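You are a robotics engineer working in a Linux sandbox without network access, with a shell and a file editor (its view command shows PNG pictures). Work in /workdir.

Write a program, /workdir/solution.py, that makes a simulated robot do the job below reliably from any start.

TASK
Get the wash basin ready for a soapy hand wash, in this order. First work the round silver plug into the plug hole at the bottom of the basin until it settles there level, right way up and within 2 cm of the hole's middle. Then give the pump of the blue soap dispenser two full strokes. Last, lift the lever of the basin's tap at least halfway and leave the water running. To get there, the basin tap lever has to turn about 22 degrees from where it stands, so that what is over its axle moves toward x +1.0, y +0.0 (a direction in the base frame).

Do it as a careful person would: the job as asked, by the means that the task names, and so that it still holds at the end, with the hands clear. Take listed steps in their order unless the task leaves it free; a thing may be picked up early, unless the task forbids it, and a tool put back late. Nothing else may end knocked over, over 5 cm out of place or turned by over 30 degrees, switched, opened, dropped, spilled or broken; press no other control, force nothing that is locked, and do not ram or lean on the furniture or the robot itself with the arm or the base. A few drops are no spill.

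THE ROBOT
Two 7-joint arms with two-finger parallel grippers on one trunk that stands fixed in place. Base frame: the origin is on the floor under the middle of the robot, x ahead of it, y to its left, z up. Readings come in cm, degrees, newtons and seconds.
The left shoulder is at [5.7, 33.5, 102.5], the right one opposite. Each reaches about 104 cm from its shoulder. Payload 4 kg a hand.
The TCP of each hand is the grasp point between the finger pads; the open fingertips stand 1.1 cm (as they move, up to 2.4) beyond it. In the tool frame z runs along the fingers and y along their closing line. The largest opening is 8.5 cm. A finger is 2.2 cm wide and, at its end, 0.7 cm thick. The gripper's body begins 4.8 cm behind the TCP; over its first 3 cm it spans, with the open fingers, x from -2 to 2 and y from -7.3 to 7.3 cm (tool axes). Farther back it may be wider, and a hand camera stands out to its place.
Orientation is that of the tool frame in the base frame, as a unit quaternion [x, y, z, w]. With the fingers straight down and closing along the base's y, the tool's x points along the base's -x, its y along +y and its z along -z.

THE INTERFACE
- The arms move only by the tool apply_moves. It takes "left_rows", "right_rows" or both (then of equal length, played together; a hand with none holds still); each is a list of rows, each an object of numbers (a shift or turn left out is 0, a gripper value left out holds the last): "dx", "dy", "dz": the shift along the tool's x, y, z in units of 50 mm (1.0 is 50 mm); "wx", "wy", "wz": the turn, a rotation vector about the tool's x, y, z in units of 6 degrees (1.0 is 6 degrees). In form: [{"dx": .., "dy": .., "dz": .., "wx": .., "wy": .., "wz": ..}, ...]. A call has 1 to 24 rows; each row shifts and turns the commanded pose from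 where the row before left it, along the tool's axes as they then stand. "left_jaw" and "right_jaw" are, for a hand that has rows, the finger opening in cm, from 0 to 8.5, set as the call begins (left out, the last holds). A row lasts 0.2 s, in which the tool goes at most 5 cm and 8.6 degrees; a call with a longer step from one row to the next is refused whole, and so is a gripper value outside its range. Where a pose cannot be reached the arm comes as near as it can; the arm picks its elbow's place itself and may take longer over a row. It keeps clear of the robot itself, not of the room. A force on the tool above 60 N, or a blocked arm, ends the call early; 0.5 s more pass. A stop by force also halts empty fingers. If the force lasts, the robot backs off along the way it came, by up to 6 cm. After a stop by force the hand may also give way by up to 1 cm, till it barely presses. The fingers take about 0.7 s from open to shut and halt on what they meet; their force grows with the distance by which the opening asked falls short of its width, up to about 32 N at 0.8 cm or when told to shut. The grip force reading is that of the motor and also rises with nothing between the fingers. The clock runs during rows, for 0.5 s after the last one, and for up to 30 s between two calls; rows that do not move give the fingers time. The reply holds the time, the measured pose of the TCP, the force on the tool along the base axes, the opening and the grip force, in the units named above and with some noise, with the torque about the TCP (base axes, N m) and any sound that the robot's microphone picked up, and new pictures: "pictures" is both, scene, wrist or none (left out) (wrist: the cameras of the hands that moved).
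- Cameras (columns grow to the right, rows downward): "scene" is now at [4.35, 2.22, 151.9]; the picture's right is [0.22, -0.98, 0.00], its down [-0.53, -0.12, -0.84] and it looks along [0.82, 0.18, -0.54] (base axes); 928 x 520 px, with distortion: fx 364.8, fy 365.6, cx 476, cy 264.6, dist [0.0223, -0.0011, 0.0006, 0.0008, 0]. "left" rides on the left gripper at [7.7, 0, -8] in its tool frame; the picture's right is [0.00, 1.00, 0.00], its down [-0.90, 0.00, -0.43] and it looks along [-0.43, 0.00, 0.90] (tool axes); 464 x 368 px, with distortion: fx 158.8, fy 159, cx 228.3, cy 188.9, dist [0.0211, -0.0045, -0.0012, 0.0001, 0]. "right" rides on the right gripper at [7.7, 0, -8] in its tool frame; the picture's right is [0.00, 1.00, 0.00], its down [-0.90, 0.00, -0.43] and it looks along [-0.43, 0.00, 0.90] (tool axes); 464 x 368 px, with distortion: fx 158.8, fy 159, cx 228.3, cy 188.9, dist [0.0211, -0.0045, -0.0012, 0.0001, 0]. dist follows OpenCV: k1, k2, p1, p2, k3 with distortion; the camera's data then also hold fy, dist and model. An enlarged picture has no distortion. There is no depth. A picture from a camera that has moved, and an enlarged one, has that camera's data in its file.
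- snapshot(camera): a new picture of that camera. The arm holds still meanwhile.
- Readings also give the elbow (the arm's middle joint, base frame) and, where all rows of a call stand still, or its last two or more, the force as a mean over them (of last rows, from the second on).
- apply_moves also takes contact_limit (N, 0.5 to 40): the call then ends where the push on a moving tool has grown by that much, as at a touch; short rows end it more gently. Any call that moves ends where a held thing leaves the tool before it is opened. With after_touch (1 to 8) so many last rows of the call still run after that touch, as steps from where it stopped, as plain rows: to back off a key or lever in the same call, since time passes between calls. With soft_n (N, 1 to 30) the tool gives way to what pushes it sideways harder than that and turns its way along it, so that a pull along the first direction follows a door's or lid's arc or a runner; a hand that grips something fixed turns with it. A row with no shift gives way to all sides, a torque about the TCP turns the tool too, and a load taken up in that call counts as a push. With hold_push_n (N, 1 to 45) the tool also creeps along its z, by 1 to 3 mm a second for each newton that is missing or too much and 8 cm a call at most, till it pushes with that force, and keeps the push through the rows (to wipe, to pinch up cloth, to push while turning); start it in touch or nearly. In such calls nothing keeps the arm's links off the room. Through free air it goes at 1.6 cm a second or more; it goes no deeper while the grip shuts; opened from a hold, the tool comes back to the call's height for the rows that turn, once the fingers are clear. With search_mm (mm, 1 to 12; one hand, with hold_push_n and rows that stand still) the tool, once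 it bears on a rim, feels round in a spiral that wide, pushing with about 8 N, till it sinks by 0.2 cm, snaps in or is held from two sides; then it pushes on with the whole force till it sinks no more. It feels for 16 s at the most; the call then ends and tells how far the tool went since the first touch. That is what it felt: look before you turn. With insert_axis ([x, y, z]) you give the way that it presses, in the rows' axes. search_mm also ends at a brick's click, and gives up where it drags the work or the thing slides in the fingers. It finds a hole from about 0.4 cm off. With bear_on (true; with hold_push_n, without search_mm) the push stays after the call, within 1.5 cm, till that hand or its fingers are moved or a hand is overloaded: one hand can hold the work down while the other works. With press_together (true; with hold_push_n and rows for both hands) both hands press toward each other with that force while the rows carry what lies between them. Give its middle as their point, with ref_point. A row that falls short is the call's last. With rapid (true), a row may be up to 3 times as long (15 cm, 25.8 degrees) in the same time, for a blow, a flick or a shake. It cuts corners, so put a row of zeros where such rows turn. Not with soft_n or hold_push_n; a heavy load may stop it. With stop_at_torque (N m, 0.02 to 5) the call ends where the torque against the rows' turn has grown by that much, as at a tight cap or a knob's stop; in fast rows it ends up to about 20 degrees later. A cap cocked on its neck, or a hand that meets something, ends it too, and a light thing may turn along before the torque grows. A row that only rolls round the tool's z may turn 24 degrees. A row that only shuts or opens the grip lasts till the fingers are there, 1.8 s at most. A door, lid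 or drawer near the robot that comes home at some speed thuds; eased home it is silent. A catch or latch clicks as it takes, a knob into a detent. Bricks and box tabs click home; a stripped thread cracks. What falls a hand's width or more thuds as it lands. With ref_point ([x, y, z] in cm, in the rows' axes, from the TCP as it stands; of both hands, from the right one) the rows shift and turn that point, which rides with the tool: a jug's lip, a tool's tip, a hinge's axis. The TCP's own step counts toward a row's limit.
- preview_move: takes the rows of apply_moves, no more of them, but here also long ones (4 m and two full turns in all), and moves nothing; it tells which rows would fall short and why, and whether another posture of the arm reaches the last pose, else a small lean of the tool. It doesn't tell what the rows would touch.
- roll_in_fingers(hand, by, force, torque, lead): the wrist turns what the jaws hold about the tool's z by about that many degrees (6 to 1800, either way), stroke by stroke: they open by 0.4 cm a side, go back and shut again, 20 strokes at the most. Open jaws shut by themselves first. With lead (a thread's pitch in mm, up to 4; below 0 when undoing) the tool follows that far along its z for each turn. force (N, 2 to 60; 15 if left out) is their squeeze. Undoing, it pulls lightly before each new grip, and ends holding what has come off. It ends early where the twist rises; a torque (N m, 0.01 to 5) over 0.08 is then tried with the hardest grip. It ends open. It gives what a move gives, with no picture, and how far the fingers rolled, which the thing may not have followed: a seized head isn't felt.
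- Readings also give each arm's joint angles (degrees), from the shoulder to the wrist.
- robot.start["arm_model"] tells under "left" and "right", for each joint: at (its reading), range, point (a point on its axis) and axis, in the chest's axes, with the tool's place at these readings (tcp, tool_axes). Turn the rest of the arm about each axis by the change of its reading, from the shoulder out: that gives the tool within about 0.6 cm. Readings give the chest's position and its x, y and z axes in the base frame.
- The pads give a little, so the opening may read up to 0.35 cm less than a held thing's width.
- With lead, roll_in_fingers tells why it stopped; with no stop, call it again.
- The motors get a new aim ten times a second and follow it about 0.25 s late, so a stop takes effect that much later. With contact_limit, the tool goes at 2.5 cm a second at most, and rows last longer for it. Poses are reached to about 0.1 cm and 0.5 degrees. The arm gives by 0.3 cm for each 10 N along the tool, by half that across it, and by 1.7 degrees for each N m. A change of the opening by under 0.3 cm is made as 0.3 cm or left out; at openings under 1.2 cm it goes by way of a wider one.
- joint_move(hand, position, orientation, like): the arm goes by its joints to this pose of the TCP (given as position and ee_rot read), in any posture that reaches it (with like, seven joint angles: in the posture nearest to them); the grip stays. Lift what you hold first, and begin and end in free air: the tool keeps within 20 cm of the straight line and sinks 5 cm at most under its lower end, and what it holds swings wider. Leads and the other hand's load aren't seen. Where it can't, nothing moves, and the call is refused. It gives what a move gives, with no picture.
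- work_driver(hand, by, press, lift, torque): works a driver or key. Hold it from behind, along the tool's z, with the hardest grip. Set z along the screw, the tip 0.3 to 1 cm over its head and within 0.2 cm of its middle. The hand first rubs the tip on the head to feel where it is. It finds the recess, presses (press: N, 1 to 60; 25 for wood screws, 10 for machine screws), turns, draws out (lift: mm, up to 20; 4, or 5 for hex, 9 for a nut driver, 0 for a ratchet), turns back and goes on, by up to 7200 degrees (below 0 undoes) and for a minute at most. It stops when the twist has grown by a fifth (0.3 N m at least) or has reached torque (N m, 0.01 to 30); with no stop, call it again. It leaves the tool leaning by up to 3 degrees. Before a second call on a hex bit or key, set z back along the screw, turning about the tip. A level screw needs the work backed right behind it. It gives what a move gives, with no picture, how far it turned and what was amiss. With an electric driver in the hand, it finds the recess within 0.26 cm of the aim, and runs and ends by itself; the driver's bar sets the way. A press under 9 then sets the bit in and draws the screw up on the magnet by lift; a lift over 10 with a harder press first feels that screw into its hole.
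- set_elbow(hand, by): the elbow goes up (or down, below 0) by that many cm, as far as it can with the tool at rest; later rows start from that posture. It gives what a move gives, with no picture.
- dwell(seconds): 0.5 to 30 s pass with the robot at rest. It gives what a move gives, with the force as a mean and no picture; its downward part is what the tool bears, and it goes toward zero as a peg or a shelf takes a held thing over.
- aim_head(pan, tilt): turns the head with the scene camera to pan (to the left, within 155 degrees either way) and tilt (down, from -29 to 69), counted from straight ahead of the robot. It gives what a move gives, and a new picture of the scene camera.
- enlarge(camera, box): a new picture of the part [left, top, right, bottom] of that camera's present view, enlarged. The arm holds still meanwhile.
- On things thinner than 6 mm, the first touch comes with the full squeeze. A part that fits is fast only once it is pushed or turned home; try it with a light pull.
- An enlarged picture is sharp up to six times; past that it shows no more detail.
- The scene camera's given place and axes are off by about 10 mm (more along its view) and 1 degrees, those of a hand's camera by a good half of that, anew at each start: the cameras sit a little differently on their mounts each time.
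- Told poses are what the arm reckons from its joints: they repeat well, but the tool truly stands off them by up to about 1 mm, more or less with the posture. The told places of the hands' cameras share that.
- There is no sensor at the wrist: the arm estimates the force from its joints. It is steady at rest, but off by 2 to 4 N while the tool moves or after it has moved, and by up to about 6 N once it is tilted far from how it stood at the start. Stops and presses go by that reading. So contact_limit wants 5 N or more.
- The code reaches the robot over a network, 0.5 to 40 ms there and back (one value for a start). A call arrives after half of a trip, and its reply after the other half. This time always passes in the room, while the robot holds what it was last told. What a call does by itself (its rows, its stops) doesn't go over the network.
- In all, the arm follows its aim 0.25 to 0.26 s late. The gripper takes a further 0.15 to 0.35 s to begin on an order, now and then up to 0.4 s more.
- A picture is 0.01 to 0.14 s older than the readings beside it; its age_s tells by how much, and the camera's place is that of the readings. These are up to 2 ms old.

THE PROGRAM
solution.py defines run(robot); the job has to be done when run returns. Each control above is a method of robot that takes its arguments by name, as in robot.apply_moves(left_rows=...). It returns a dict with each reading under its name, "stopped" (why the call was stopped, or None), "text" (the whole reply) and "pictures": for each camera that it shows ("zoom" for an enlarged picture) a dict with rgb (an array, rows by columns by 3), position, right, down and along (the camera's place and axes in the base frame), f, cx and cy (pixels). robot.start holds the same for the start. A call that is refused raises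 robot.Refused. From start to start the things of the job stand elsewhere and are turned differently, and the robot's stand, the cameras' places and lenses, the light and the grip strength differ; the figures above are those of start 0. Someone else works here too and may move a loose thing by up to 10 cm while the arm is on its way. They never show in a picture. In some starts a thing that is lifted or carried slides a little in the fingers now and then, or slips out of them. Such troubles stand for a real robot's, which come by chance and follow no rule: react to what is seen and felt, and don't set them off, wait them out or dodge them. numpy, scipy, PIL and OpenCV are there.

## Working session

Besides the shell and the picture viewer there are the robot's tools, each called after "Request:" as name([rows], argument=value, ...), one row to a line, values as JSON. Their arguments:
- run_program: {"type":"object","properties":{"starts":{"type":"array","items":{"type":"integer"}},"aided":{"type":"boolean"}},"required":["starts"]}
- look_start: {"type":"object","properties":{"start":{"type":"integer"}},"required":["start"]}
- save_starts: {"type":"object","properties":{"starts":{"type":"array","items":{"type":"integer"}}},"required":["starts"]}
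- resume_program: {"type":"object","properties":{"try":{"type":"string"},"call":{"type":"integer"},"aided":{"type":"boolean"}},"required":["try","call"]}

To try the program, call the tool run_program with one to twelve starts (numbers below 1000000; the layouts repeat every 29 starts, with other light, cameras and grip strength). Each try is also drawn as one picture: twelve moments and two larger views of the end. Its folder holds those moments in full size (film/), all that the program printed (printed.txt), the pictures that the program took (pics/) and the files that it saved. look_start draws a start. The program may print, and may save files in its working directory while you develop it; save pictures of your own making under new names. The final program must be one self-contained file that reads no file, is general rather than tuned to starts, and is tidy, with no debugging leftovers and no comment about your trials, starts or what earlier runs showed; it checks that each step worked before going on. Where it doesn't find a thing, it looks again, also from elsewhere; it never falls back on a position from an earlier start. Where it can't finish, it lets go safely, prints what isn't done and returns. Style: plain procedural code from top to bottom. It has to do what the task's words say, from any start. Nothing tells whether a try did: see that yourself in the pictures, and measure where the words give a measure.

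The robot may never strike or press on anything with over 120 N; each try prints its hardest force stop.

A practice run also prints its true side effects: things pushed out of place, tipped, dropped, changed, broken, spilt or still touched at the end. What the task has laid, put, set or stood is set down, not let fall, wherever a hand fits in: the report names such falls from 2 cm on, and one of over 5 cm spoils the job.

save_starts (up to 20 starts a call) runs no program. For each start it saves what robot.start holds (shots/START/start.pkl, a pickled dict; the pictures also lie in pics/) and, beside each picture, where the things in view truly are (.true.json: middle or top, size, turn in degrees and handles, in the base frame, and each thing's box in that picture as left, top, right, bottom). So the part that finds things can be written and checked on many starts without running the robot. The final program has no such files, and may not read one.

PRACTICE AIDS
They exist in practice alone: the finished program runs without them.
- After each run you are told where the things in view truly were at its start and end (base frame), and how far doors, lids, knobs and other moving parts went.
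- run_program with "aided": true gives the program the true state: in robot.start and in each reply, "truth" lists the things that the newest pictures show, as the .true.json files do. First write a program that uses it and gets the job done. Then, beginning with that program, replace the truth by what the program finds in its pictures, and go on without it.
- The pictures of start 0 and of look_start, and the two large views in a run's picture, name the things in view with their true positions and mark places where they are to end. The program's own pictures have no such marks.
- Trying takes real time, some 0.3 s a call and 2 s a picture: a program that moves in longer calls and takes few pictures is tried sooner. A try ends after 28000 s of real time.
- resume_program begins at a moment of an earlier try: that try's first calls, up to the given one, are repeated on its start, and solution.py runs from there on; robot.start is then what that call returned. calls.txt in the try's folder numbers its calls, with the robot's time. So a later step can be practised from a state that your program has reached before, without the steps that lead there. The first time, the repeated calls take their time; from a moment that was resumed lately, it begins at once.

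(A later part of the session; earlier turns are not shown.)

Request:
run_program(starts=[2,8,24,27], aided=true)

```text
start 2: the program ran to its end; ended at 110 s after 58 calls; force stops 0; side effects: none; picture: runs/011_start2/film.png
truly, at the start (base frame, cm): basin plug middle [98.2, 34.9, 89.0], turned -43.0 degrees; soap dispenser pump middle [98.9, -30.4, 105.7], slid to -0.0 (shut 0.0, open 1.4); basin tap lever middle [91.6, -10.5, 95.7], turned to -0.0 degrees (shut 0.0, open 28.0)
truly, at the end (base frame, cm): basin plug middle [77.4, -9.5, 75.6], turned -74.0 degrees; soap dispenser pump middle [98.9, -30.4, 105.7], slid to -0.0 (shut 0.0, open 1.4); basin tap lever middle [92.2, -10.5, 96.5], turned to 28.0 degrees (shut 0.0, open 28.0)
truly, parts that move: soap dispenser pump slides from 0 (shut) to 14 (open) mm: -0 at the start, -0 to -0 on the way, -0 at the end; basin tap lever turns from 0 (shut) to 28 (open) degrees: -0 at the start, -0 to 28 on the way, 28 at the end; vanity second door turns from 0 (shut) to 88 (open) degrees: 0 at the start, 0 to 0 on the way, 0 at the end; vanity centre door turns from 0 (shut) to 88 (open) degrees: 0 at the start, 0 to 0 on the way, 0 at the end; vanity fourth door turns from 0 (shut) to 88 (open) degrees: 0 at the start, 0 to 0 on the way, 0 at the end; shower gel flip cap turns from 0 (shut) to 130 (open) degrees: -0 at the start, -0 to -0 on the way, -0 at the end; shampoo flip cap turns from 0 (shut) to 130 (open) degrees: -0 at the start, -0 to -0 on the way, -0 at the end; shower wall-side door turns from 0 (shut) to 36 (open) degrees: 31 at the start, 31 to 31 on the way, 31 at the end
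e [-0.08  0.03 -0.03]
    76.6 [96.86, -30.8, 108.02] [0.792, 0.012, 0.61, -0.009] F [1.7, 1.1, 10.6] stopped in row 24 (right hand): the arm was blocked; the com ['stops so far: 1']
STROKE [-0.06  0.04  0.07] [-0.34  0.13 -3.99]
77.7 r [ 97.86 -31.01 108.44] err [-0.13 -0.07 -1.28] 1.4 F [-1.3, 1.0, 2.7] gap 0.0 [ 0 52 -2 52  7  9 -5] 
    80.6 [97.8, -30.98, 108.28] [0.83, 0.011, 0.558, -0.006] F [2.6, 2.4, 9.1]  ['stops so far: 1']
   pre [-0.12 -0.01  0.01]
    87.3 [96.71, -31.12, 108.1] [0.8, 0.008, 0.6, -0.007] F [2.0, -0.1, 9.9] stopped in row 24 (right hand): the arm was blocked; the com ['stops so far: 2']
STROKE [-0.07 -0.03  0.05] [-0.62 -0.13 -3.96]
89.2 r [ 85.86 -31.25 110.37] err [ 0.06 -0.04 -0.93] 1.4 F [1.2, 0.0, -0.5] gap 8.51 [ 1 34  0 84  5 -4 -5] 
{'name': 'soap dispenser', 'centre': [99.7, -30.9, 95.6], 'size': [6.8, 6.8, 15.3], 'yaw': -120.0, 'tilt': 0, 'foot_top_z': [88.0, 103.3]}
91.8 r [ 77.81 -10.63 100.31] err [ 0.01 -0.13 -0.09] 0.2 F [0.4, 0.0, 1.4] gap 8.51 [ 50  44  36  99 -30 -22  -3] 
94.1 r [ 84.69 -10.36  98.78] err [ 0.02  0.14 -0.03] 0.4 F [0.0, -0.7, 1.0] gap 4.52 [ 44  52  35  86 -30 -17  -4] 
95.8 r [ 86.6  -10.51  97.07] err [-0.07 -0.01 -0.04] 0.4 F [-0.9, -0.2, 1.1] gap 4.52 [ 42  55  35  82 -30 -16  -4] 
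97.7 jaw 0 2.21 37.9 F [-0.56, -1.25, 0.99] [86.56, -10.59, 97.1] None
98.5 r [ 86.66 -10.6   97.36] err [-0.27 -0.01 -0.68] 0.8 F [-5.1, -1.7, -3.7] gap 2.21 [ 42  54  37  78 -32  -6  -3] 
   truth [('basin tap lever', [91.7, -10.5, 95.7], None, 1.0)]
99.2 r [ 87.13 -10.61  98.39] err [-0.31 -0.02 -0.54] 0.9 F [-10.4, -3.7, -8.5] gap 2.21 [ 41  53  38  74 -31   3  -2] 
   truth [('basin tap lever', [91.8, -10.5, 96.1], None, 11.8)]
100.0 r [ 87.95 -10.6   99.56] err [ 0.06 -0.01  0.02] 0.2 F [-7.9, -3.0, -8.2] gap 2.21 [ 41  54  41  69 -31  10  -3] 
   truth [('basin tap lever', [92.2, -10.5, 96.5], None, 26.4)]
100.7 r [ 88.08 -10.59  99.69] err [-0.15  0.   -0.23] 0.1 F [-11.6, -3.1, -9.3] gap 2.21 [ 41  54  42  66 -31  15  -4] 
   truth [('basin tap lever', [92.2, -10.5, 96.5], None, 28.0)]
103.3 jaw 4.5 4.49 0.0 F [0.91, -0.13, 0.19] [88.08, -10.59, 99.69] None
104.4 r [ 84.47 -10.47 103.79] err [0.58 0.08 1.37] 1.6 F [1.3, 1.8, 0.4] gap 4.49 [ 45  47  44  74 -30  12  -4] 
105.8 r [ 77.79 -10.43 100.33] err [-0.01  0.07 -0.07] 0.2 F [0.5, -0.6, 0.3] gap 8.48 [ 52  46  40  99 -27 -21  -8] 
109.5 r [ 41.99 -35.89 114.04] err [-0.01  0.11  0.04] 0.3 F [0.7, 0.4, -0.7] gap 8.48 [132  21 162 114 -27  57  38]

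start 8: the program ran to its end; ended at 108 s after 59 calls; force stops 0; side effects: none; picture: runs/011_start8/film.png
truly, at the start (base frame, cm): basin plug middle [81.4, 47.4, 89.0], turned 143.0 degrees; soap dispenser pump middle [98.9, -9.5, 105.7], slid to -0.0 (shut 0.0, open 1.4); basin tap lever middle [91.6, 4.5, 95.7], turned to -0.0 degrees (shut 0.0, open 28.0)
truly, at the end (base frame, cm): soap dispenser pump middle [98.9, -9.5, 105.7], slid to -0.0 (shut 0.0, open 1.4); basin tap lever middle [92.2, 4.5, 96.5], turned to 28.0 degrees (shut 0.0, open 28.0)
truly, parts that move: soap dispenser pump slides from 0 (shut) to 14 (open) mm: -0 at the start, -0 to 1 on the way, -0 at the end; basin tap lever turns from 0 (shut) to 28 (open) degrees: -0 at the start, -0 to 28 on the way, 28 at the end; vanity first door turns from 0 (shut) to 88 (open) degrees: 0 at the start, 0 to 0 on the way, 0 at the end; vanity second door turns from 0 (shut) to 88 (open) degrees: 0 at the start, 0 to 0 on the way, 0 at the end; vanity centre door turns from 0 (shut) to 88 (open) degrees: 0 at the start, 0 to 0 on the way, 0 at the end; vanity fourth door turns from 0 (shut) to 88 (open) degrees: 0 at the start, 0 to 0 on the way, 0 at the end; shower gel flip cap turns from 0 (shut) to 130 (open) degrees: -0 at the start, -0 to -0 on the way, -0 at the end; shampoo flip cap turns from 0 (shut) to 130 (open) degrees: -0 at the start, -0 to -0 on the way, -0 at the end
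] [0.773, 0.097, 0.621, -0.083] F [-1.8, 3.5, 2.0]  ['a touch in row 19; it went on from row 21']
STROKE [-0.05  0.09 -0.08] [ 0.47  0.21 -1.41]
71.7 r [ 98.06 -10.43 109.66] err [ 0.02  0.   -0.06] 0.2 F [-1.9, 3.1, 1.7] gap 0.0 [ 11  57  -8  42  18  14 -12] 
    75.4 [97.92, -10.46, 107.97] [0.816, 0.098, 0.565, -0.068] F [0.7, 4.3, 11.0]  []
   pre [-0.09 -0.04 -0.13]
    81.3 [97.67, -10.42, 109.12] [0.767, 0.097, 0.629, -0.082] F [-2.1, 2.5, 3.9]  ['a touch in row 21; it went on from row 22']
STROKE [ 0.02  0.02 -0.07] [ 0.64  0.31 -2.58]
82.7 r [ 86.13 -13.34 111.42] err [-0.07 -0.01  0.12] 0.2 F [-0.1, 4.9, 3.5] gap 8.48 [ 14  37   1  78  15  -2 -15] 
{'name': 'soap dispenser', 'centre': [99.7, -10.0, 95.6], 'size': [6.8, 6.8, 15.3], 'yaw': -119.0, 'tilt': 0, 'foot_top_z': [88.0, 103.3]}
85.8 r [ 39.99 -35.74 113.88] err [-0.01  0.26 -0.12] 0.6 F [-1.0, 2.6, -0.3] gap 8.48 [ -6 -21   2 116  -5  50  11] 
90.7 l [ 77.75   4.61 100.53] err [-0.05  0.11  0.13] 0.3 F [0.4, 1.8, 0.3] gap 8.52 [  21   45  -20   91  123   47 -131] 
91.6 l [84.69  4.4  98.79] err [ 0.02 -0.1  -0.02] 0.3 F [-1.1, 1.0, -0.4] gap 4.52 [  20   53  -19   77  120   41 -123] 
93.5 l [86.7   4.61 97.11] err [ 0.03  0.11 -0.  ] 0.3 F [-2.1, 2.0, 0.7] gap 4.52 [  20   56  -18   73  121   40 -123] 
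95.3 jaw 0 2.19 33.9 F [-0.95, 1.54, 0.15] [86.7, 4.48, 97.08] None
96.1 l [86.76  4.48 97.29] err [-0.31  0.   -0.72] 0.6 F [-2.5, -0.3, -5.7] gap 2.19 [  20   55  -18   70  109   36 -112] 
   truth [('basin tap lever', [91.7, 4.5, 95.7], None, 0.4)]
96.9 l [87.23  4.49 98.33] err [-0.33  0.01 -0.54] 0.8 F [-10.4, 1.6, -6.8] gap 2.19 [ 18  54 -20  65  95  34 -95] 
   truth [('basin tap lever', [91.8, 4.5, 96.1], None, 11.2)]
97.6 l [88.07  4.48 99.5 ] err [0.06 0.   0.03] 0.1 F [-9.8, 0.4, -6.0] gap 2.19 [ 17  55 -24  59  86  37 -83] 
   truth [('basin tap lever', [92.2, 4.5, 96.5], None, 26.5)]
98.3 l [88.2   4.49 99.63] err [-0.14  0.01 -0.21] 0.3 F [-11.2, 2.1, -8.1] gap 2.19 [ 17  56 -26  57  82  38 -77] 
   truth [('basin tap lever', [92.2, 4.5, 96.5], None, 28.0)]
100.4 jaw 4.5 4.44 0.0 F [-0.7, 0.34, 0.02] [88.2, 4.49, 99.63] None
102.1 l [ 84.56   4.58 103.73] err [0.55 0.12 1.37] 1.7 F [0.9, 0.7, -0.1] gap 4.49 [ 19  48 -21  65  81  36 -82] 
103.6 l [ 77.82   4.48 100.41] err [ 0.02 -0.02  0.01] 0.2 F [0.5, 1.6, -0.6] gap 8.48 [  21   46  -22   90  122   48 -129] 
107.8 l [ 41.96  35.94 114.02] err [-0.04 -0.06  0.02] 0.3 F [-0.4, 0.9, -0.6] gap 8.48 [  4 -18   9 114   0  49   5]

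start 24: the program ran to its end; ended at 91 s after 53 calls; force stops 0; side effects: none; picture: runs/011_start24/film.png
truly, at the start (base frame, cm): basin plug middle [84.3, -1.7, 89.0], turned 107.0 degrees; soap dispenser pump middle [83.9, -58.8, 105.7], slid to -0.0 (shut 0.0, open 1.4); basin tap lever middle [76.6, -45.5, 95.7], turned to -0.0 degrees (shut 0.0, open 28.0)
truly, at the end (base frame, cm): soap dispenser pump middle [83.8, -58.7, 105.7], slid to -0.0 (shut 0.0, open 1.4); basin tap lever middle [77.2, -45.5, 96.5], turned to 28.0 degrees (shut 0.0, open 28.0)
truly, parts that move: soap dispenser pump slides from 0 (shut) to 14 (open) mm: -0 at the start, -0 to 1 on the way, -0 at the end; basin tap lever turns from 0 (shut) to 28 (open) degrees: -0 at the start, -0 to 28 on the way, 28 at the end; vanity centre door turns from 0 (shut) to 88 (open) degrees: 0 at the start, 0 to 0 on the way, 0 at the end; vanity second door turns from 0 (shut) to 88 (open) degrees: 0 at the start, 0 to 0 on the way, 0 at the end; shower gel flip cap turns from 0 (shut) to 130 (open) degrees: -0 at the start, -0 to -0 on the way, -0 at the end; shampoo flip cap turns from 0 (shut) to 130 (open) degrees: -0 at the start, -0 to -0 on the way, -0 at the end

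    61.4 [82.85, -58.69, 107.33] [0.741, -0.121, 0.651, 0.113] F [-0.1, 2.2, 10.2] stopped in row 21 (right hand): the arm was blocked; the com ['stops so far: 1']
STROKE [ 0.06 -0.1  -0.22] [ 1.05 -0.41 -4.02]
63.2 r [ 83.16 -58.91 108.42] err [ 0.08 -0.18 -1.3 ] 1.5 F [1.9, 0.0, -1.6] gap 0.0 [-20  37  -3  82 -14  -6  15] 
    66.2 [83.06, -58.82, 107.91] [0.818, -0.134, 0.553, 0.09] F [5.1, -0.4, 10.9]  ['stops so far: 1']
   pre [-0.03  0.   -0.08]
    71.0 [82.9, -58.75, 107.44] [0.749, -0.125, 0.641, 0.112] F [-0.4, 1.1, 10.9] stopped in row 21 (right hand): the arm was blocked; the com ['stops so far: 2']
STROKE [ 0.01 -0.1  -0.22] [ 1.02 -0.42 -3.99]
72.3 r [ 71.53 -54.96 110.02] err [ 0.01 -0.09 -1.28] 1.6 F [1.6, 0.5, -0.8] gap 8.5 [-26  22  -9 105 -10 -14  12] 
{'name': 'soap dispenser', 'centre': [84.9, -59.3, 95.7], 'size': [6.8, 6.8, 15.3], 'yaw': -119.0, 'tilt': 2, 'foot_top_z': [88.0, 103.5]}
74.6 r [ 63.07 -45.46 100.3 ] err [ 0.27  0.04 -0.1 ] 0.4 F [2.5, 0.6, -1.8] gap 8.5 [-46  30 -29 131  19 -44   6] 
76.0 r [ 69.65 -45.52  98.85] err [-0.02 -0.02  0.04] 0.5 F [2.3, 1.1, -2.1] gap 4.52 [-39  37 -27 120  15 -41   9] 
78.5 r [ 71.61 -45.41  97.11] err [-0.06  0.09 -0.  ] 0.3 F [2.8, 1.1, -1.8] gap 4.52 [-37  40 -26 117  15 -41  10] 
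80.4 jaw 0 2.18 41.1 F [2.78, 1.44, -1.68] [71.61, -45.38, 97.13] None
81.2 r [ 71.73 -45.42  97.46] err [-0.26 -0.04 -0.61] 1.2 F [0.3, 1.2, -10.3] gap 2.18 [-37  37 -26 114  14 -30   9] 
   truth [('basin tap lever', [76.7, -45.5, 95.8], None, 1.8)]
81.9 r [ 72.33 -45.41  98.68] err [-0.16 -0.03 -0.26] 0.5 F [-2.7, 1.5, -12.8] gap 2.18 [-37  35 -27 110  14 -22   7] 
   truth [('basin tap lever', [76.9, -45.5, 96.2], None, 15.0)]
82.6 r [ 72.91 -45.42  99.49] err [-0.04 -0.04 -0.06] 0.1 F [-3.5, 1.1, -12.6] gap 2.18 [-36  34 -27 107  13 -15   7] 
   truth [('basin tap lever', [77.2, -45.5, 96.4], None, 24.8)]
83.4 r [ 73.14 -45.4   99.77] err [-0.14 -0.02 -0.15] 0.1 F [-7.5, 1.1, -13.6] gap 2.18 [-36  33 -27 105  13 -10   6] 
   truth [('basin tap lever', [77.2, -45.5, 96.5], None, 28.0)]
86.0 jaw 4.5 4.49 0.1 F [1.88, 0.65, -1.99] [73.14, -45.4, 99.77] None
87.0 r [ 69.39 -45.31 103.48] err [0.44 0.09 0.98] 1.6 F [2.6, 1.3, -1.3] gap 4.49 [-42  27 -33 110  15 -10   4] 
88.2 r [ 62.77 -45.44 100.42] err [-0.03  0.06  0.02] 0.2 F [4.0, 1.8, -1.5] gap 8.46 [-56  34 -42 131  12 -43  18] 
91.1 r [ 42.01 -36.07 114.02] err [ 0.01 -0.07  0.02] 0.4 F [1.3, 0.1, -1.2] gap 8.46 [-130   24 -141  113   26   53  -19]

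start 27: the program ran to its end; ended at 103 s after 58 calls; force stops 0; side effects: none; picture: runs/011_start27/film.png
truly, at the start (base frame, cm): basin plug middle [101.2, 35.4, 89.0], turned 177.0 degrees; soap dispenser pump middle [98.9, -21.1, 105.7], slid to -0.0 (shut 0.0, open 1.4); basin tap lever middle [91.6, -0.5, 95.7], turned to -0.0 degrees (shut 0.0, open 28.0)
truly, at the end (base frame, cm): basin plug middle [77.3, 0.6, 75.7], turned -153.0 degrees; soap dispenser pump middle [98.7, -21.1, 105.7], slid to -0.0 (shut 0.0, open 1.4); basin tap lever middle [92.2, -0.5, 96.5], turned to 28.0 degrees (shut 0.0, open 28.0)
truly, parts that move: soap dispenser pump slides from 0 (shut) to 14 (open) mm: -0 at the start, -0 to -0 on the way, -0 at the end; basin tap lever turns from 0 (shut) to 28 (open) degrees: -0 at the start, -0 to 28 on the way, 28 at the end; vanity centre door turns from 0 (shut) to 88 (open) degrees: 0 at the start, 0 to 0 on the way, 0 at the end; vanity second door turns from 0 (shut) to 88 (open) degrees: 0 at the start, 0 to 0 on the way, 0 at the end; vanity fourth door turns from 0 (shut) to 88 (open) degrees: 0 at the start, 0 to 0 on the way, 0 at the end; shower gel flip cap turns from 0 (shut) to 130 (open) degrees: -0 at the start, -0 to -0 on the way, -0 at the end; shampoo flip cap turns from 0 (shut) to 130 (open) degrees: -0 at the start, -0 to -0 on the way, -0 at the end; shower wall-side door turns from 0 (shut) to 36 (open) degrees: 31 at the start, 31 to 31 on the way, 31 at the end
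-1.3, 12.7]  []
   pre [-0.13  0.   -0.01]
    71.0 [96.93, -21.91, 107.99] [0.791, 0.048, 0.608, -0.036] F [2.4, -1.2, 10.1] stopped in row 24 (right hand): the arm was blocked; the com ['stops so far: 1']
STROKE [ 0.05 -0.07  0.03] [-0.4   0.06 -3.99]
71.9 r [ 97.91 -21.83 108.31] err [-0.09 -0.01 -1.41] 1.4 F [1.4, 1.8, 1.7] gap 0.0 [  5  53  -4  50  14  10 -11] 
    74.9 [97.79, -21.88, 108.21] [0.827, 0.049, 0.56, -0.033] F [2.9, -1.0, 11.3]  ['stops so far: 1']
   pre [-0.05 -0.01 -0.04]
    81.5 [96.63, -21.93, 108.06] [0.798, 0.049, 0.599, -0.038] F [4.0, 0.0, 11.0] stopped in row 24 (right hand): the arm was blocked; the com ['stops so far: 2']
STROKE [-0.16 -0.06  0.04] [-0.63  0.03 -3.98]
83.4 r [ 85.88 -23.32 110.32] err [-0.02 -0.03 -0.98] 1.2 F [3.0, -0.3, 1.4] gap 8.47 [  8  35   2  82  11  -4 -12] 
{'name': 'soap dispenser', 'centre': [99.6, -21.6, 95.7], 'size': [6.8, 6.8, 15.3], 'yaw': -118.0, 'tilt': 0, 'foot_top_z': [88.0, 103.4]}
85.5 r [ 77.81  -0.46 100.38] err [ 0.01  0.04 -0.02] 0.3 F [2.3, -0.3, 2.0] gap 8.47 [ 68  58  59  87 -31  -4 -21] 
87.0 r [84.64 -0.58 98.81] err [-0.03 -0.08 -0.  ] 0.5 F [1.5, 0.0, 2.3] gap 4.47 [ 59  63  56  74 -31   0 -21] 
88.8 r [86.68 -0.5  97.14] err [0.01 0.   0.03] 0.4 F [0.1, 0.4, 1.5] gap 4.47 [ 57  67  57  70 -33   1 -23] 
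90.5 jaw 0 2.2 42.2 F [1.49, -0.2, 1.25] [86.72, -0.58, 97.14] None
91.2 r [86.81 -0.58 97.37] err [-0.29  0.   -0.69] 0.6 F [-1.9, -3.8, -5.5] gap 2.2 [ 55  65  56  66 -32   8 -22] 
   truth [('basin tap lever', [91.7, -0.5, 95.7], None, 1.0)]
92.0 r [87.32 -0.61 98.47] err [-0.28 -0.03 -0.45] 1.0 F [-11.2, -4.0, -7.4] gap 2.2 [ 52  63  54  61 -30  16 -20] 
   truth [('basin tap lever', [91.9, -0.5, 96.1], None, 12.4)]
92.8 r [88.06 -0.58 99.46] err [ 0.01  0.   -0.06] 0.1 F [-9.1, -2.8, -7.9] gap 2.2 [ 50  63  54  56 -30  22 -20] 
   truth [('basin tap lever', [92.2, -0.5, 96.4], None, 25.8)]
93.6 r [88.25 -0.58 99.67] err [-0.14  0.   -0.22] 0.3 F [-11.8, -4.9, -9.5] gap 2.2 [ 49  63  54  53 -30  26 -20] 
   truth [('basin tap lever', [92.2, -0.5, 96.5], None, 28.0)]
95.9 jaw 4.5 4.47 0.1 F [0.46, -0.48, 0.27] [88.25, -0.59, 99.68] None
97.6 r [ 84.5   -0.46 103.6 ] err [0.47 0.09 1.23] 1.7 F [2.3, 0.0, 1.3] gap 4.47 [ 54  56  54  62 -28  22 -18] 
98.7 r [ 77.82  -0.4  100.44] err [0.02 0.1  0.04] 0.3 F [1.9, 0.2, 1.1] gap 8.47 [ 68  58  60  87 -30  -4 -22] 
102.6 r [ 41.95 -36.11 113.85] err [-0.05 -0.11 -0.15] 0.3 F [2.3, 0.5, 2.5] gap 8.47 [134  21 163 114 -27  56  37]
```

```bash
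cd /workdir && ls && ls dev runs && cat dev/lib.py && cat dev/e6.py
```

```text
dev
pics
runs
shots
solution.py
start0
dev:
e1.py
e2.py
e3.py
e4.py
e5.py
e6.py
geo.py
kin.py
lib.py
sheet.py
t1.py
t2.py
t3.py

runs:
002_start1
004_start0
005_start0
006_start4
007_start4
008_start4
009_start4
010_start4
011_start2
011_start24
011_start27
011_start8
import numpy as np, cv2
from scipy.spatial.transform import Rotation as Rot

DOWN = np.array([[-1., 0, 0], [0, 1, 0], [0, 0, -1]])
state = {}

def tool(tilt=0., yaw=0., roll=0.):
    """fingers lean forward by tilt, heading yaw, rolled about own z"""
    return Rot.from_euler('z', yaw, degrees=True).as_matrix() @ Rot.from_euler('y', -tilt, degrees=True).as_matrix() @ DOWN @ Rot.from_euler('z', roll, degrees=True).as_matrix()

def note(r):
    state.update({k: v for k, v in r.items() if k != 'pictures'})
    return r

def pose(h):
    return np.array(state[h + '_position'], float), Rot.from_quat(state[h + '_ee_rot']).as_matrix()

def rows_to(p, R, p1, R1, step=4.0, turn=7.0):
    rv = Rot.from_matrix(R.T @ R1).as_rotvec()
    n = max(1, int(np.ceil(max(np.linalg.norm(p1 - p) / step, np.degrees(np.linalg.norm(rv)) / turn))))
    rows = []
    for i in range(n):
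        d = (R @ Rot.from_rotvec(rv * i / n).as_matrix()).T @ (p1 - p) / n / 5
        w = np.degrees(rv) / n / 6
        rows.append(dict(zip(('dx', 'dy', 'dz', 'wx', 'wy', 'wz'), map(float, (*d, *w)))))
    return rows

def move(robot, h, p1, R1=None, jaw=None, step=4.0, **kw):
    p, R = pose(h)
    R1 = R if R1 is None else R1
    p1 = np.array(p1, float)
    rows = rows_to(p, R, p1, R1, step)
    for i in range(0, len(rows), 24):
        a = {h + '_rows': rows[i:i + 24]}
        if jaw is not None: a[h + '_jaw'] = jaw
        r = note(robot.apply_moves(**a, **kw))
        if r['stopped']: break
    q, Q = pose(h)
    print(r['t'], h[0], q.round(2), 'err', (q - p1).round(2), round(np.degrees(Rot.from_matrix(Q.T @ R1).magnitude()), 1), 'F', r[h + '_ft_force'], 'gap', r[h+'_finger_gap'], np.round(r[h+'_joint angles']).astype(int), (r['stopped'] or '')[:18])
    return r

def project(p, X):
    q = (np.asarray(X, float) - p['position']) @ np.array([p['right'], p['down'], p['along']]).T
    return np.array([p['f'] * q[0] / q[2] + p['cx'], p.get('fy', p['f']) * q[1] / q[2] + p['cy']])

def zoom(robot, cam, pic, X, r):
    u, v = project(pic, X)
    h = pic['f'] * r / np.linalg.norm(np.array(X) - pic['position'])
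    H, W = pic['rgb'].shape[:2]
    box = [int(max(0, u - h)), int(max(0, v - h)), int(min(W, u + h)), int(min(H, v + h))]
    z = robot.enlarge(camera=cam, box=box)
    print('zoom', cam, box, {k: (v if k != 'rgb' else v.shape) for k, v in z['pictures']['zoom'].items()})
    return z['pictures']['zoom']

def jm(robot, h, p, R, like):
    r = note(robot.joint_move(hand=h, position=list(map(float, p)), orientation=list(map(float, Rot.from_matrix(R).as_quat())), like=like))
    print(h, 'joint', r[h + '_position'], r[h + '_joint angles'], r['stopped'], r['t'])
    return r

TR = {}
def tr(r, *names):
    for t in r.get('truth', []): TR[t['name']] = t
    print('   truth', [(t['name'], t['centre'], t.get('tilt'), t.get('now')) for t in r.get('truth', []) if any(n in t['name'] for n in names)])

def jaw(robot, h, w, n=4, **kw):
    r = note(robot.apply_moves(**{h + '_rows': [{}] * n, h + '_jaw': w}, **kw))
    print(r['t'], 'jaw', w, r[h + '_finger_gap'], r[h + '_grasp_force'], 'F', r.get(h + '_mean force'), r[h + '_position'], r['stopped'])
    return r

def brief(r, h):
    print('   ', r['t'], r[h+'_position'], r[h+'_ee_rot'], 'F', r[h+'_ft_force'], (r['stopped'] or '')[:60], [l for l in r['text'].split('\n') if not l.startswith(('left','right','chest','head','t:','stopped'))])

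def row(R, d, w=(0, 0, 0)):
    v = R.T @ np.array(d, float) / 5
    return {'dx': float(v[0]), 'dy': float(v[1]), 'dz': float(v[2]), 'wx': w[0] / 6, 'wy': w[1] / 6, 'wz': w[2] / 6}
import pickle
DATA = []
SH = {'left': np.array([6, 33, 102.5]), 'right': np.array([6, -33, 102.5])}

def rec(tag, h, r, cam):
    for t in r.get('truth', []): TR[t['name']] = t
    DATA.append(dict(tag=tag, hand=h, pic=r['pictures'][cam], pose=pose(h) if h else None, gap=state[h + '_finger_gap'] if h else None, truth=dict(TR)))
    return r['pictures'][cam]

def zrec(robot, tag, h, pic, X, rad):
    u, v = project(pic, X)
    s = pic['f'] * rad / ((np.array(X) - pic['position']) @ pic['along'])
    Hh, W = pic['rgb'].shape[:2]
    r = robot.enlarge(camera=h or 'scene', box=[int(max(0, u - s)), int(max(0, v - s)), int(min(W, u + s)), int(min(Hh, v + s))])
    return rec(tag, h, r, 'zoom')

def head(h, X):
    d = np.array(X) - SH[h]
    return np.degrees(np.arctan2(d[1], d[0]))

def over(robot, h, H):
    R = tool(42, head(h, H), 180)
    f = R[:, 2] * [1, 1, 0]; f /= np.linalg.norm(f)
    move(robot, h, H - 14 * f + [0, 0, 28], R, jaw=8.5)
    pic = rec('over', h, move(robot, h, H - 8 * f + [0, 0, 16], R, pictures='wrist'), h)
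    p, R = pose(h)
    zrec(robot, 'fingers', h, pic, p + R @ [0, 0, 0], 6.5)
    return pic, f

def body(robot):
    note(robot.start); tr(robot.start)
    jm(robot, 'right', [38, -38, 115], tool(35, 0, 180), [0, -10, 0, 105, 0, 50, 0])
    jm(robot, 'left', [38, 38, 115], tool(35, 0, 180), [0, -10, 0, 105, 0, 50, 0])
    pic = rec('head', None, note(robot.aim_head(pan=0, tilt=38)), 'scene')
    piv = np.array(TR['basin tap lever']['pivot'])
    H = piv + [-16.2, 1, -20.4]
    zrec(robot, 'head_left', None, pic, piv + [-10, 35, -6], 22)
    h = 'left' if H[1] > -25 else 'right'
    pic, f = over(robot, h, H)
    zrec(robot, 'hole', h, pic, H, 7)
    move(robot, h, H + [-8, 8, 24])
    for k in range(3):
        P = np.array(TR['basin plug']['centre']) * [1, 1, 0] + [0, 0, 88]
        for th in range(42, 60):
            R = tool(th, 0, 180)
            if np.linalg.norm(P + [0, 0, 4] - 32 * R[:, 2] - SH[h]) < 70: break
        pic = rec('plug_far', h, move(robot, h, P + [-8, 0, 13], R, jaw=7, pictures='wrist'), h)
        def grasp():
            P = np.array(TR['basin plug']['centre']) * [1, 1, 0] + [0, 0, 88]
            t = np.tan(np.radians(th))
            return P + [0.65 * (t - 1 / t), 0, 0.3] - R @ [-1.1, 0, 1.95]
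        pic = rec('plug_near', h, move(robot, h, grasp() + [-2, 0, 4], R, pictures='wrist'), h)
        zrec(robot, 'plug_zoom', h, pic, TR['basin plug']['centre'], 5)
        G = grasp()
        move(robot, h, G + [0, 0, 2], R)
        move(robot, h, G, R, step=0.5, contact_limit=6)
        r = jaw(robot, h, 0, 4)
        if r[h + '_finger_gap'] > 4: break
        move(robot, h, G + [-2, 0, 4], R, jaw=7)
        rec('lost', h, move(robot, h, G + [-8, 0, 10], R, pictures='wrist'), h)
    held = R.T @ (np.array(TR['basin plug']['centre']) - G)
    pic = rec('held', h, move(robot, h, G + [0, 0, 3.3], R, pictures='wrist'), h); print(TR['basin plug'])
    th2 = min(th, 45)
    R = tool(th2, head(h, H), 180)
    move(robot, h, H + [-5, 14, 19.5], R)
    move(robot, h, H - 5 * f + [0, 3, 9], R)
    S = H + [0, 0, 1] - R @ held
    pic = rec('held2', h, move(robot, h, S - 2.5 * f + [0, 0, 3], R, pictures='wrist'), h); print(TR['basin plug'])
    zrec(robot, 'held_zoom', h, pic, S - 2.5 * f + [0, 0, 3] + R @ held, 4.5)
    p, R1 = pose(h)
    S = H + [0, 0, 1] - (np.array(TR['basin plug']['centre']) - p)
    if state[h + '_finger_gap'] < 4:
        print('LOST', TR['basin plug']); rec('lost', h, move(robot, h, H - 8 * f + [0, 0, 16], R, jaw=8.5, pictures='wrist'), h); print(TR['basin plug']); return
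    move(robot, h, S + [0, 0, 1.8], R)
    move(robot, h, S + [0, 0, -1], R, step=0.3, contact_limit=6)
    r = jaw(robot, h, 7, 5)
    pic = rec('seated', h, move(robot, h, S - 4 * f + [0, 0, 5], R, pictures='wrist'), h); print(TR['basin plug'])
    zrec(robot, 'seated_zoom', h, pic, H + [0, 0, 1], 5.5)
    move(robot, h, H - 14 * f + [0, 0, 28], R)
    if h == 'left':
        move(robot, h, [40, 36, 114], tool(35, 0, 180))
        over(robot, 'right', H)
        move(robot, 'right', H + [-10, -8, 32])
    h = 'right'
    U = np.array(TR['soap dispenser pump']['handles'][0])
    R = tool(68, head(h, U), 180)
    f = R[:, 2] * [1, 1, 0]; f /= np.linalg.norm(f)
    pic = rec('pump_far', h, move(robot, h, U - 14 * f + [0, 0, 5], R, jaw=8.5, pictures='wrist'), h)
    U = np.array(TR['soap dispenser pump']['handles'][0])
    zrec(robot, 'pump_far_zoom', h, pic, U - [0, 0, 4], 9)
    tip = np.array([-1.1, 0, 2.4])
    pic = rec('pump_near', h, move(robot, h, U - R @ tip - 3 * f + [0, 0, 1.5], R, pictures='wrist'), h)
    U = np.array(TR['soap dispenser pump']['handles'][0])
    zrec(robot, 'pump_near_zoom', h, pic, U - [0, 0, 2], 5)
    for k in range(2):
        r = move(robot, h, U - R @ tip + [0, 0, 1.5], R, jaw=0)
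        r = note(robot.apply_moves(right_rows=[row(R, [0, 0, -.3])] * 9, contact_limit=5))
        p, Q = pose(h); t0 = p + Q @ tip
        d = np.array([0, 0, -.5]) - 0.08 * f
        r = note(robot.apply_moves(right_rows=[row(R, d)] * 3 + [{}] * 2)); brief(r, h)
        p, Q = pose(h); print('   pre', (p + Q @ tip - t0).round(2))
        up = row(R, [0, 0, 1.])
        r = note(robot.apply_moves(right_rows=[row(R, d)] * 20 + [up] * 4, contact_limit=35, after_touch=4)); brief(r, h)
        p, Q = pose(h); t1 = p + Q @ tip - Q @ R.T @ [0, 0, 4.]
        print('STROKE', (t0 - U).round(2), (t1 - t0).round(2))
    rec('pump_after', h, move(robot, h, U - 14 * f + [0, 0, 5], R, jaw=8.5, pictures='wrist'), h); print(TR['soap dispenser'])
    if piv[1] > 2:
        move(robot, h, [40, -36, 114], tool(35, 0, 180)); h = 'left'
    R = tool(70, 0, 180); z = R[:, 2]
    L = piv + [-5.7, 0, 1.5]
    pic = rec('tap', h, move(robot, h, L + [-10, 0, 4], R, jaw=8.5, pictures='wrist'), h)
    zrec(robot, 'tap_zoom', h, pic, L + [1, 0, -1], 8)
    r = move(robot, h, L - 1.2 * z + [-2, 0, 2], R, jaw=4.5)
    r = move(robot, h, L - 1.2 * z + [0, 0, 0.3], R, step=0.5, contact_limit=6)
    r = jaw(robot, h, 0, 4)
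    p0, R0 = pose(h)
    for a in (8, 16, 22, 26):
        Q = Rot.from_euler('y', a, degrees=True).as_matrix()
        r = move(robot, h, piv + Q @ (p0 - piv), Rot.from_euler('y', a / 2, degrees=True).as_matrix() @ R0, pictures='wrist'); tr(r, 'lever')
    r = jaw(robot, h, 4.5)
    p, Q = pose(h)
    r = move(robot, h, p - 5 * Q[:, 2])
    pic = rec('tap_open', h, move(robot, h, L + [-10, 0, 4], R, jaw=8.5, pictures='wrist'), h)
    zrec(robot, 'tap_open_zoom', h, pic, L + [1, 0, -1], 8)
    rec('end', None, move(robot, h, [42, 36 if h == 'left' else -36, 114], tool(35, 0, 180), pictures='scene'), 'scene')

def run(robot):
    try:
        body(robot)
    finally:
        pickle.dump(DATA, open('data.pkl', 'wb'))
```

```bash
cd /workdir && cat dev/geo.py dev/t2.py dev/sheet.py dev/kin.py; nproc; python -c "import cv2, scipy, numpy; print(cv2.__version__, scipy.__version__, numpy.__version__)"
```

```text
import numpy as np, cv2, json, pickle
def load(path):
    c=json.load(open(path.replace('.png','.json')))
    c={k:(np.array(v) if isinstance(v,list) else v) for k,v in c.items()}
    c['rgb']=cv2.imread(path)[:,:,::-1].copy()
    return c
def K(p):
    return np.array([[p['f'],0,p['cx']],[0,p.get('fy',p['f']),p['cy']],[0,0,1.]])
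def Rm(p): return np.array([p['right'],p['down'],p['along']],float)
def proj(p,X):
    X=np.asarray(X,float); q=(X-p['position'])@Rm(p).T
    x=q[...,0]/q[...,2]; y=q[...,1]/q[...,2]
    k1,k2,p1,p2,k3=p.get('dist',np.zeros(5)) if p.get('dist') is not None else np.zeros(5)
    r2=x*x+y*y; g=1+k1*r2+k2*r2**2+k3*r2**3
    xd=x*g+2*p1*x*y+p2*(r2+2*x*x); yd=y*g+p1*(r2+2*y*y)+2*p2*x*y
    uv=np.stack([p['f']*xd+p['cx'],p.get('fy',p['f'])*yd+p['cy']],-1)
    uv[(q[...,2]<=0)|(r2>5)]=-1e4
    return uv
def ray(p,uv):
    uv=np.asarray(uv,float).reshape(-1,1,2)
    n=cv2.undistortPoints(uv,K(p),np.asarray(p.get('dist',np.zeros(5)),float)).reshape(-1,2)
    d=np.c_[n,np.ones(len(n))]@Rm(p)
    return d/np.linalg.norm(d,axis=1,keepdims=True)
def hit(p,uv,axis,val):
    d=ray(p,uv); t=(val-p['position'][axis])/d[:,axis]
    return p['position']+d*t[:,None]
def top(p,z,x0,x1,y0,y1,s):
    xs=np.arange(x1,x0,-s); ys=np.arange(y1,y0,-s)
    X,Y=np.meshgrid(xs,ys,indexing='ij')
    uv=proj(p,np.stack([X,Y,np.full_like(X,z)],-1)).astype(np.float32)
    return cv2.remap(p['rgb'],uv[...,0],uv[...,1],cv2.INTER_CUBIC)
def tri(ps,uvs):
    A=np.zeros((3,3));b=np.zeros(3)
    for p,uv in zip(ps,uvs):
        d=ray(p,uv)[0];M=np.eye(3)-np.outer(d,d);A+=M;b+=M@p['position']
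    return np.linalg.solve(A,b)
def truth(s):
    T={}
    for c in ['scene','right','left']:
        for t in json.load(open(f'/workdir/shots/{s}/pics/000_{c}.true.json'))['things']:
            T.setdefault(t['name'],t)
    return T
import sys; sys.path.insert(0,'/workdir/dev')
from geo import *
P='/workdir/runs/004_start0/pics/'
def plane(p,O,U,V,ur,vr,s):
    us=np.arange(ur[0],ur[1],s); vs=np.arange(vr[1],vr[0],-s)
    A,B=np.meshgrid(us,vs)
    X=np.array(O)+A[...,None]*np.array(U)+B[...,None]*np.array(V)
    uv=proj(p,X).astype(np.float32)
    im=cv2.remap(p['rgb'],uv[...,0],uv[...,1],cv2.INTER_CUBIC)
    im=np.clip(im*1.3,0,255).astype(np.uint8)
    for u in range(int(np.ceil(ur[0])),int(ur[1])+1):
        c=int((u-ur[0])/s); cv2.putText(im,str(u),(c-8,12),0,0.35,(255,255,0))
        for v in range(int(np.ceil(vr[0])),int(vr[1])+1):
            r=int((vr[1]-v)/s); cv2.circle(im,(c,r),1,(255,0,0),-1)
            if u==int(np.ceil(ur[0])): cv2.putText(im,str(v),(0,r+4),0,0.35,(255,255,0))
    return im
if __name__=='__main__':
    a=plane(load(P+'019_zoom.png'),[0,-.5,0],[1,0,0],[0,0,1],(78,98),(86,100),0.025)
    b=plane(load(P+'024_zoom.png'),[0,-.5,0],[1,0,0],[0,0,1],(78,98),(86,100),0.025)
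    c=plane(load(P+'012_zoom.png'),[86.3,0,0],[0,1,0],[0,0,1],(25,35),(86,93),0.0125)
    d=plane(load(P+'022_zoom.png'),[99.8,0,0],[0,1,0],[0,0,1],(-31,-11),(96,110),0.025)
    cv2.imwrite('/workdir/pics/a.png',np.vstack([np.hstack([a,b]),np.hstack([c,d])])[:,:,::-1])
import sys,cv2,numpy as np
# usage: sheet.py out cols width files...
out=sys.argv[1];cols=int(sys.argv[2]);w=int(sys.argv[3]);fs=sys.argv[4:]
ims=[]
for f in fs:
    im=cv2.imread(f); s=w/im.shape[1]; im=cv2.resize(im,None,fx=s,fy=s,interpolation=cv2.INTER_AREA if s<1 else cv2.INTER_CUBIC)
    cv2.putText(im,'/'.join(f.split('/')[-3:]).replace('pics/',''),(3,12),0,0.4,(0,255,255)); ims.append(im)
h=max(i.shape[0] for i in ims)
ims=[cv2.copyMakeBorder(i,0,h-i.shape[0],0,w-i.shape[1],0) for i in ims]
while len(ims)%cols: ims.append(np.zeros_like(ims[0]))
cv2.imwrite(out,np.vstack([np.hstack(ims[i:i+cols]) for i in range(0,len(ims),cols)]))
import numpy as np, pickle
from scipy.spatial.transform import Rotation as Rot
from scipy.optimize import least_squares
from lib import tool
M=pickle.load(open('/workdir/shots/0/start.pkl','rb'))['arm_model']
def fk(h,q):
    m=M[h]; R=np.eye(3); t=np.array([0,0,102.5]); pts=[]
    for a0,a,p,ax in zip(m['at'],q,m['point'],m['axis']):
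        p=np.array(p); pts.append(R@p+t)
        r=Rot.from_rotvec(np.array(ax)/np.linalg.norm(ax)*np.radians(a-a0)).as_matrix()
        t=R@(p-r@p)+t; R=R@r
    return R@np.array(m['tcp'])+t, R@np.array(m['tool_axes']).T, np.array(pts)
def ik(h,p,R,q0=(0,40,0,60,0,40,0),w=0.02):
    lo,hi=np.array(M[h]['range']).T
    def f(q):
        P,Q,_=fk(h,q)
        return np.r_[(P-p)*5,Rot.from_matrix(Q.T@R).as_rotvec()*150,w*q[2]]
    s=least_squares(f,q0,bounds=(lo,hi)); P,Q,pts=fk(h,s.x)
    return s.x,np.linalg.norm(P-p),pts
if __name__=='__main__':
    np.set_printoptions(suppress=True,precision=0,linewidth=200)
    for h,p,t,y in [('left',(45,30,115),35,0),('left',(86,30,90.5),35,0),('left',(92.5,32,90.5),35,0),('left',(92.5,32,90.5),45,0),('left',(101,35,90.5),50,0),('left',(101,35,90.5),55,0),('left',(90,35,100),50,0),('left',(70,49,90.5),35,0),('left',(70,49,90.5),35,15),
        ('left',(77,-9.5,76),35,-30),('left',(77,-9.5,76),30,-30),('left',(77,5,76),35,-20),('left',(77,5,76),35,0),('left',(77,-9.5,76),35,0),('left',(74,-9.5,96),35,-30),
        ('right',(84,-2,90.5),35,20),('right',(84,-2,90.5),45,20),('right',(62,-45,76),35,-10),('right',(62,-45,76),45,-10),
        ('right',(99,-9.5,108),60,15),('right',(99,-9.5,108),70,15),('right',(99,-9.5,112),70,15),('right',(99,-9.5,108),75,0),('right',(99,-31,108),70,0),('right',(84,-62,108),70,-20),('right',(84,-62,108),70,0),
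        ('right',(87,4.5,97),55,0),('right',(87,4.5,97),65,0),('right',(88,4.5,100),45,0),('left',(87,-10.5,97),65,0),('left',(87,-3,97),55,0),('left',(88,-3,100),45,0),('right',(72,-45,97),60,0)]:
        q,e,pts=ik(h,np.array(p,float),tool(t,y,180))
        print(h,p,t,y,'q',q,'err %.1f'%e,'elbow',pts[3],'wrist',pts[5],'d %.1f'%np.linalg.norm(pts[5]-pts[1]))
2
4.12.0 1.16.1 2.3.5
```

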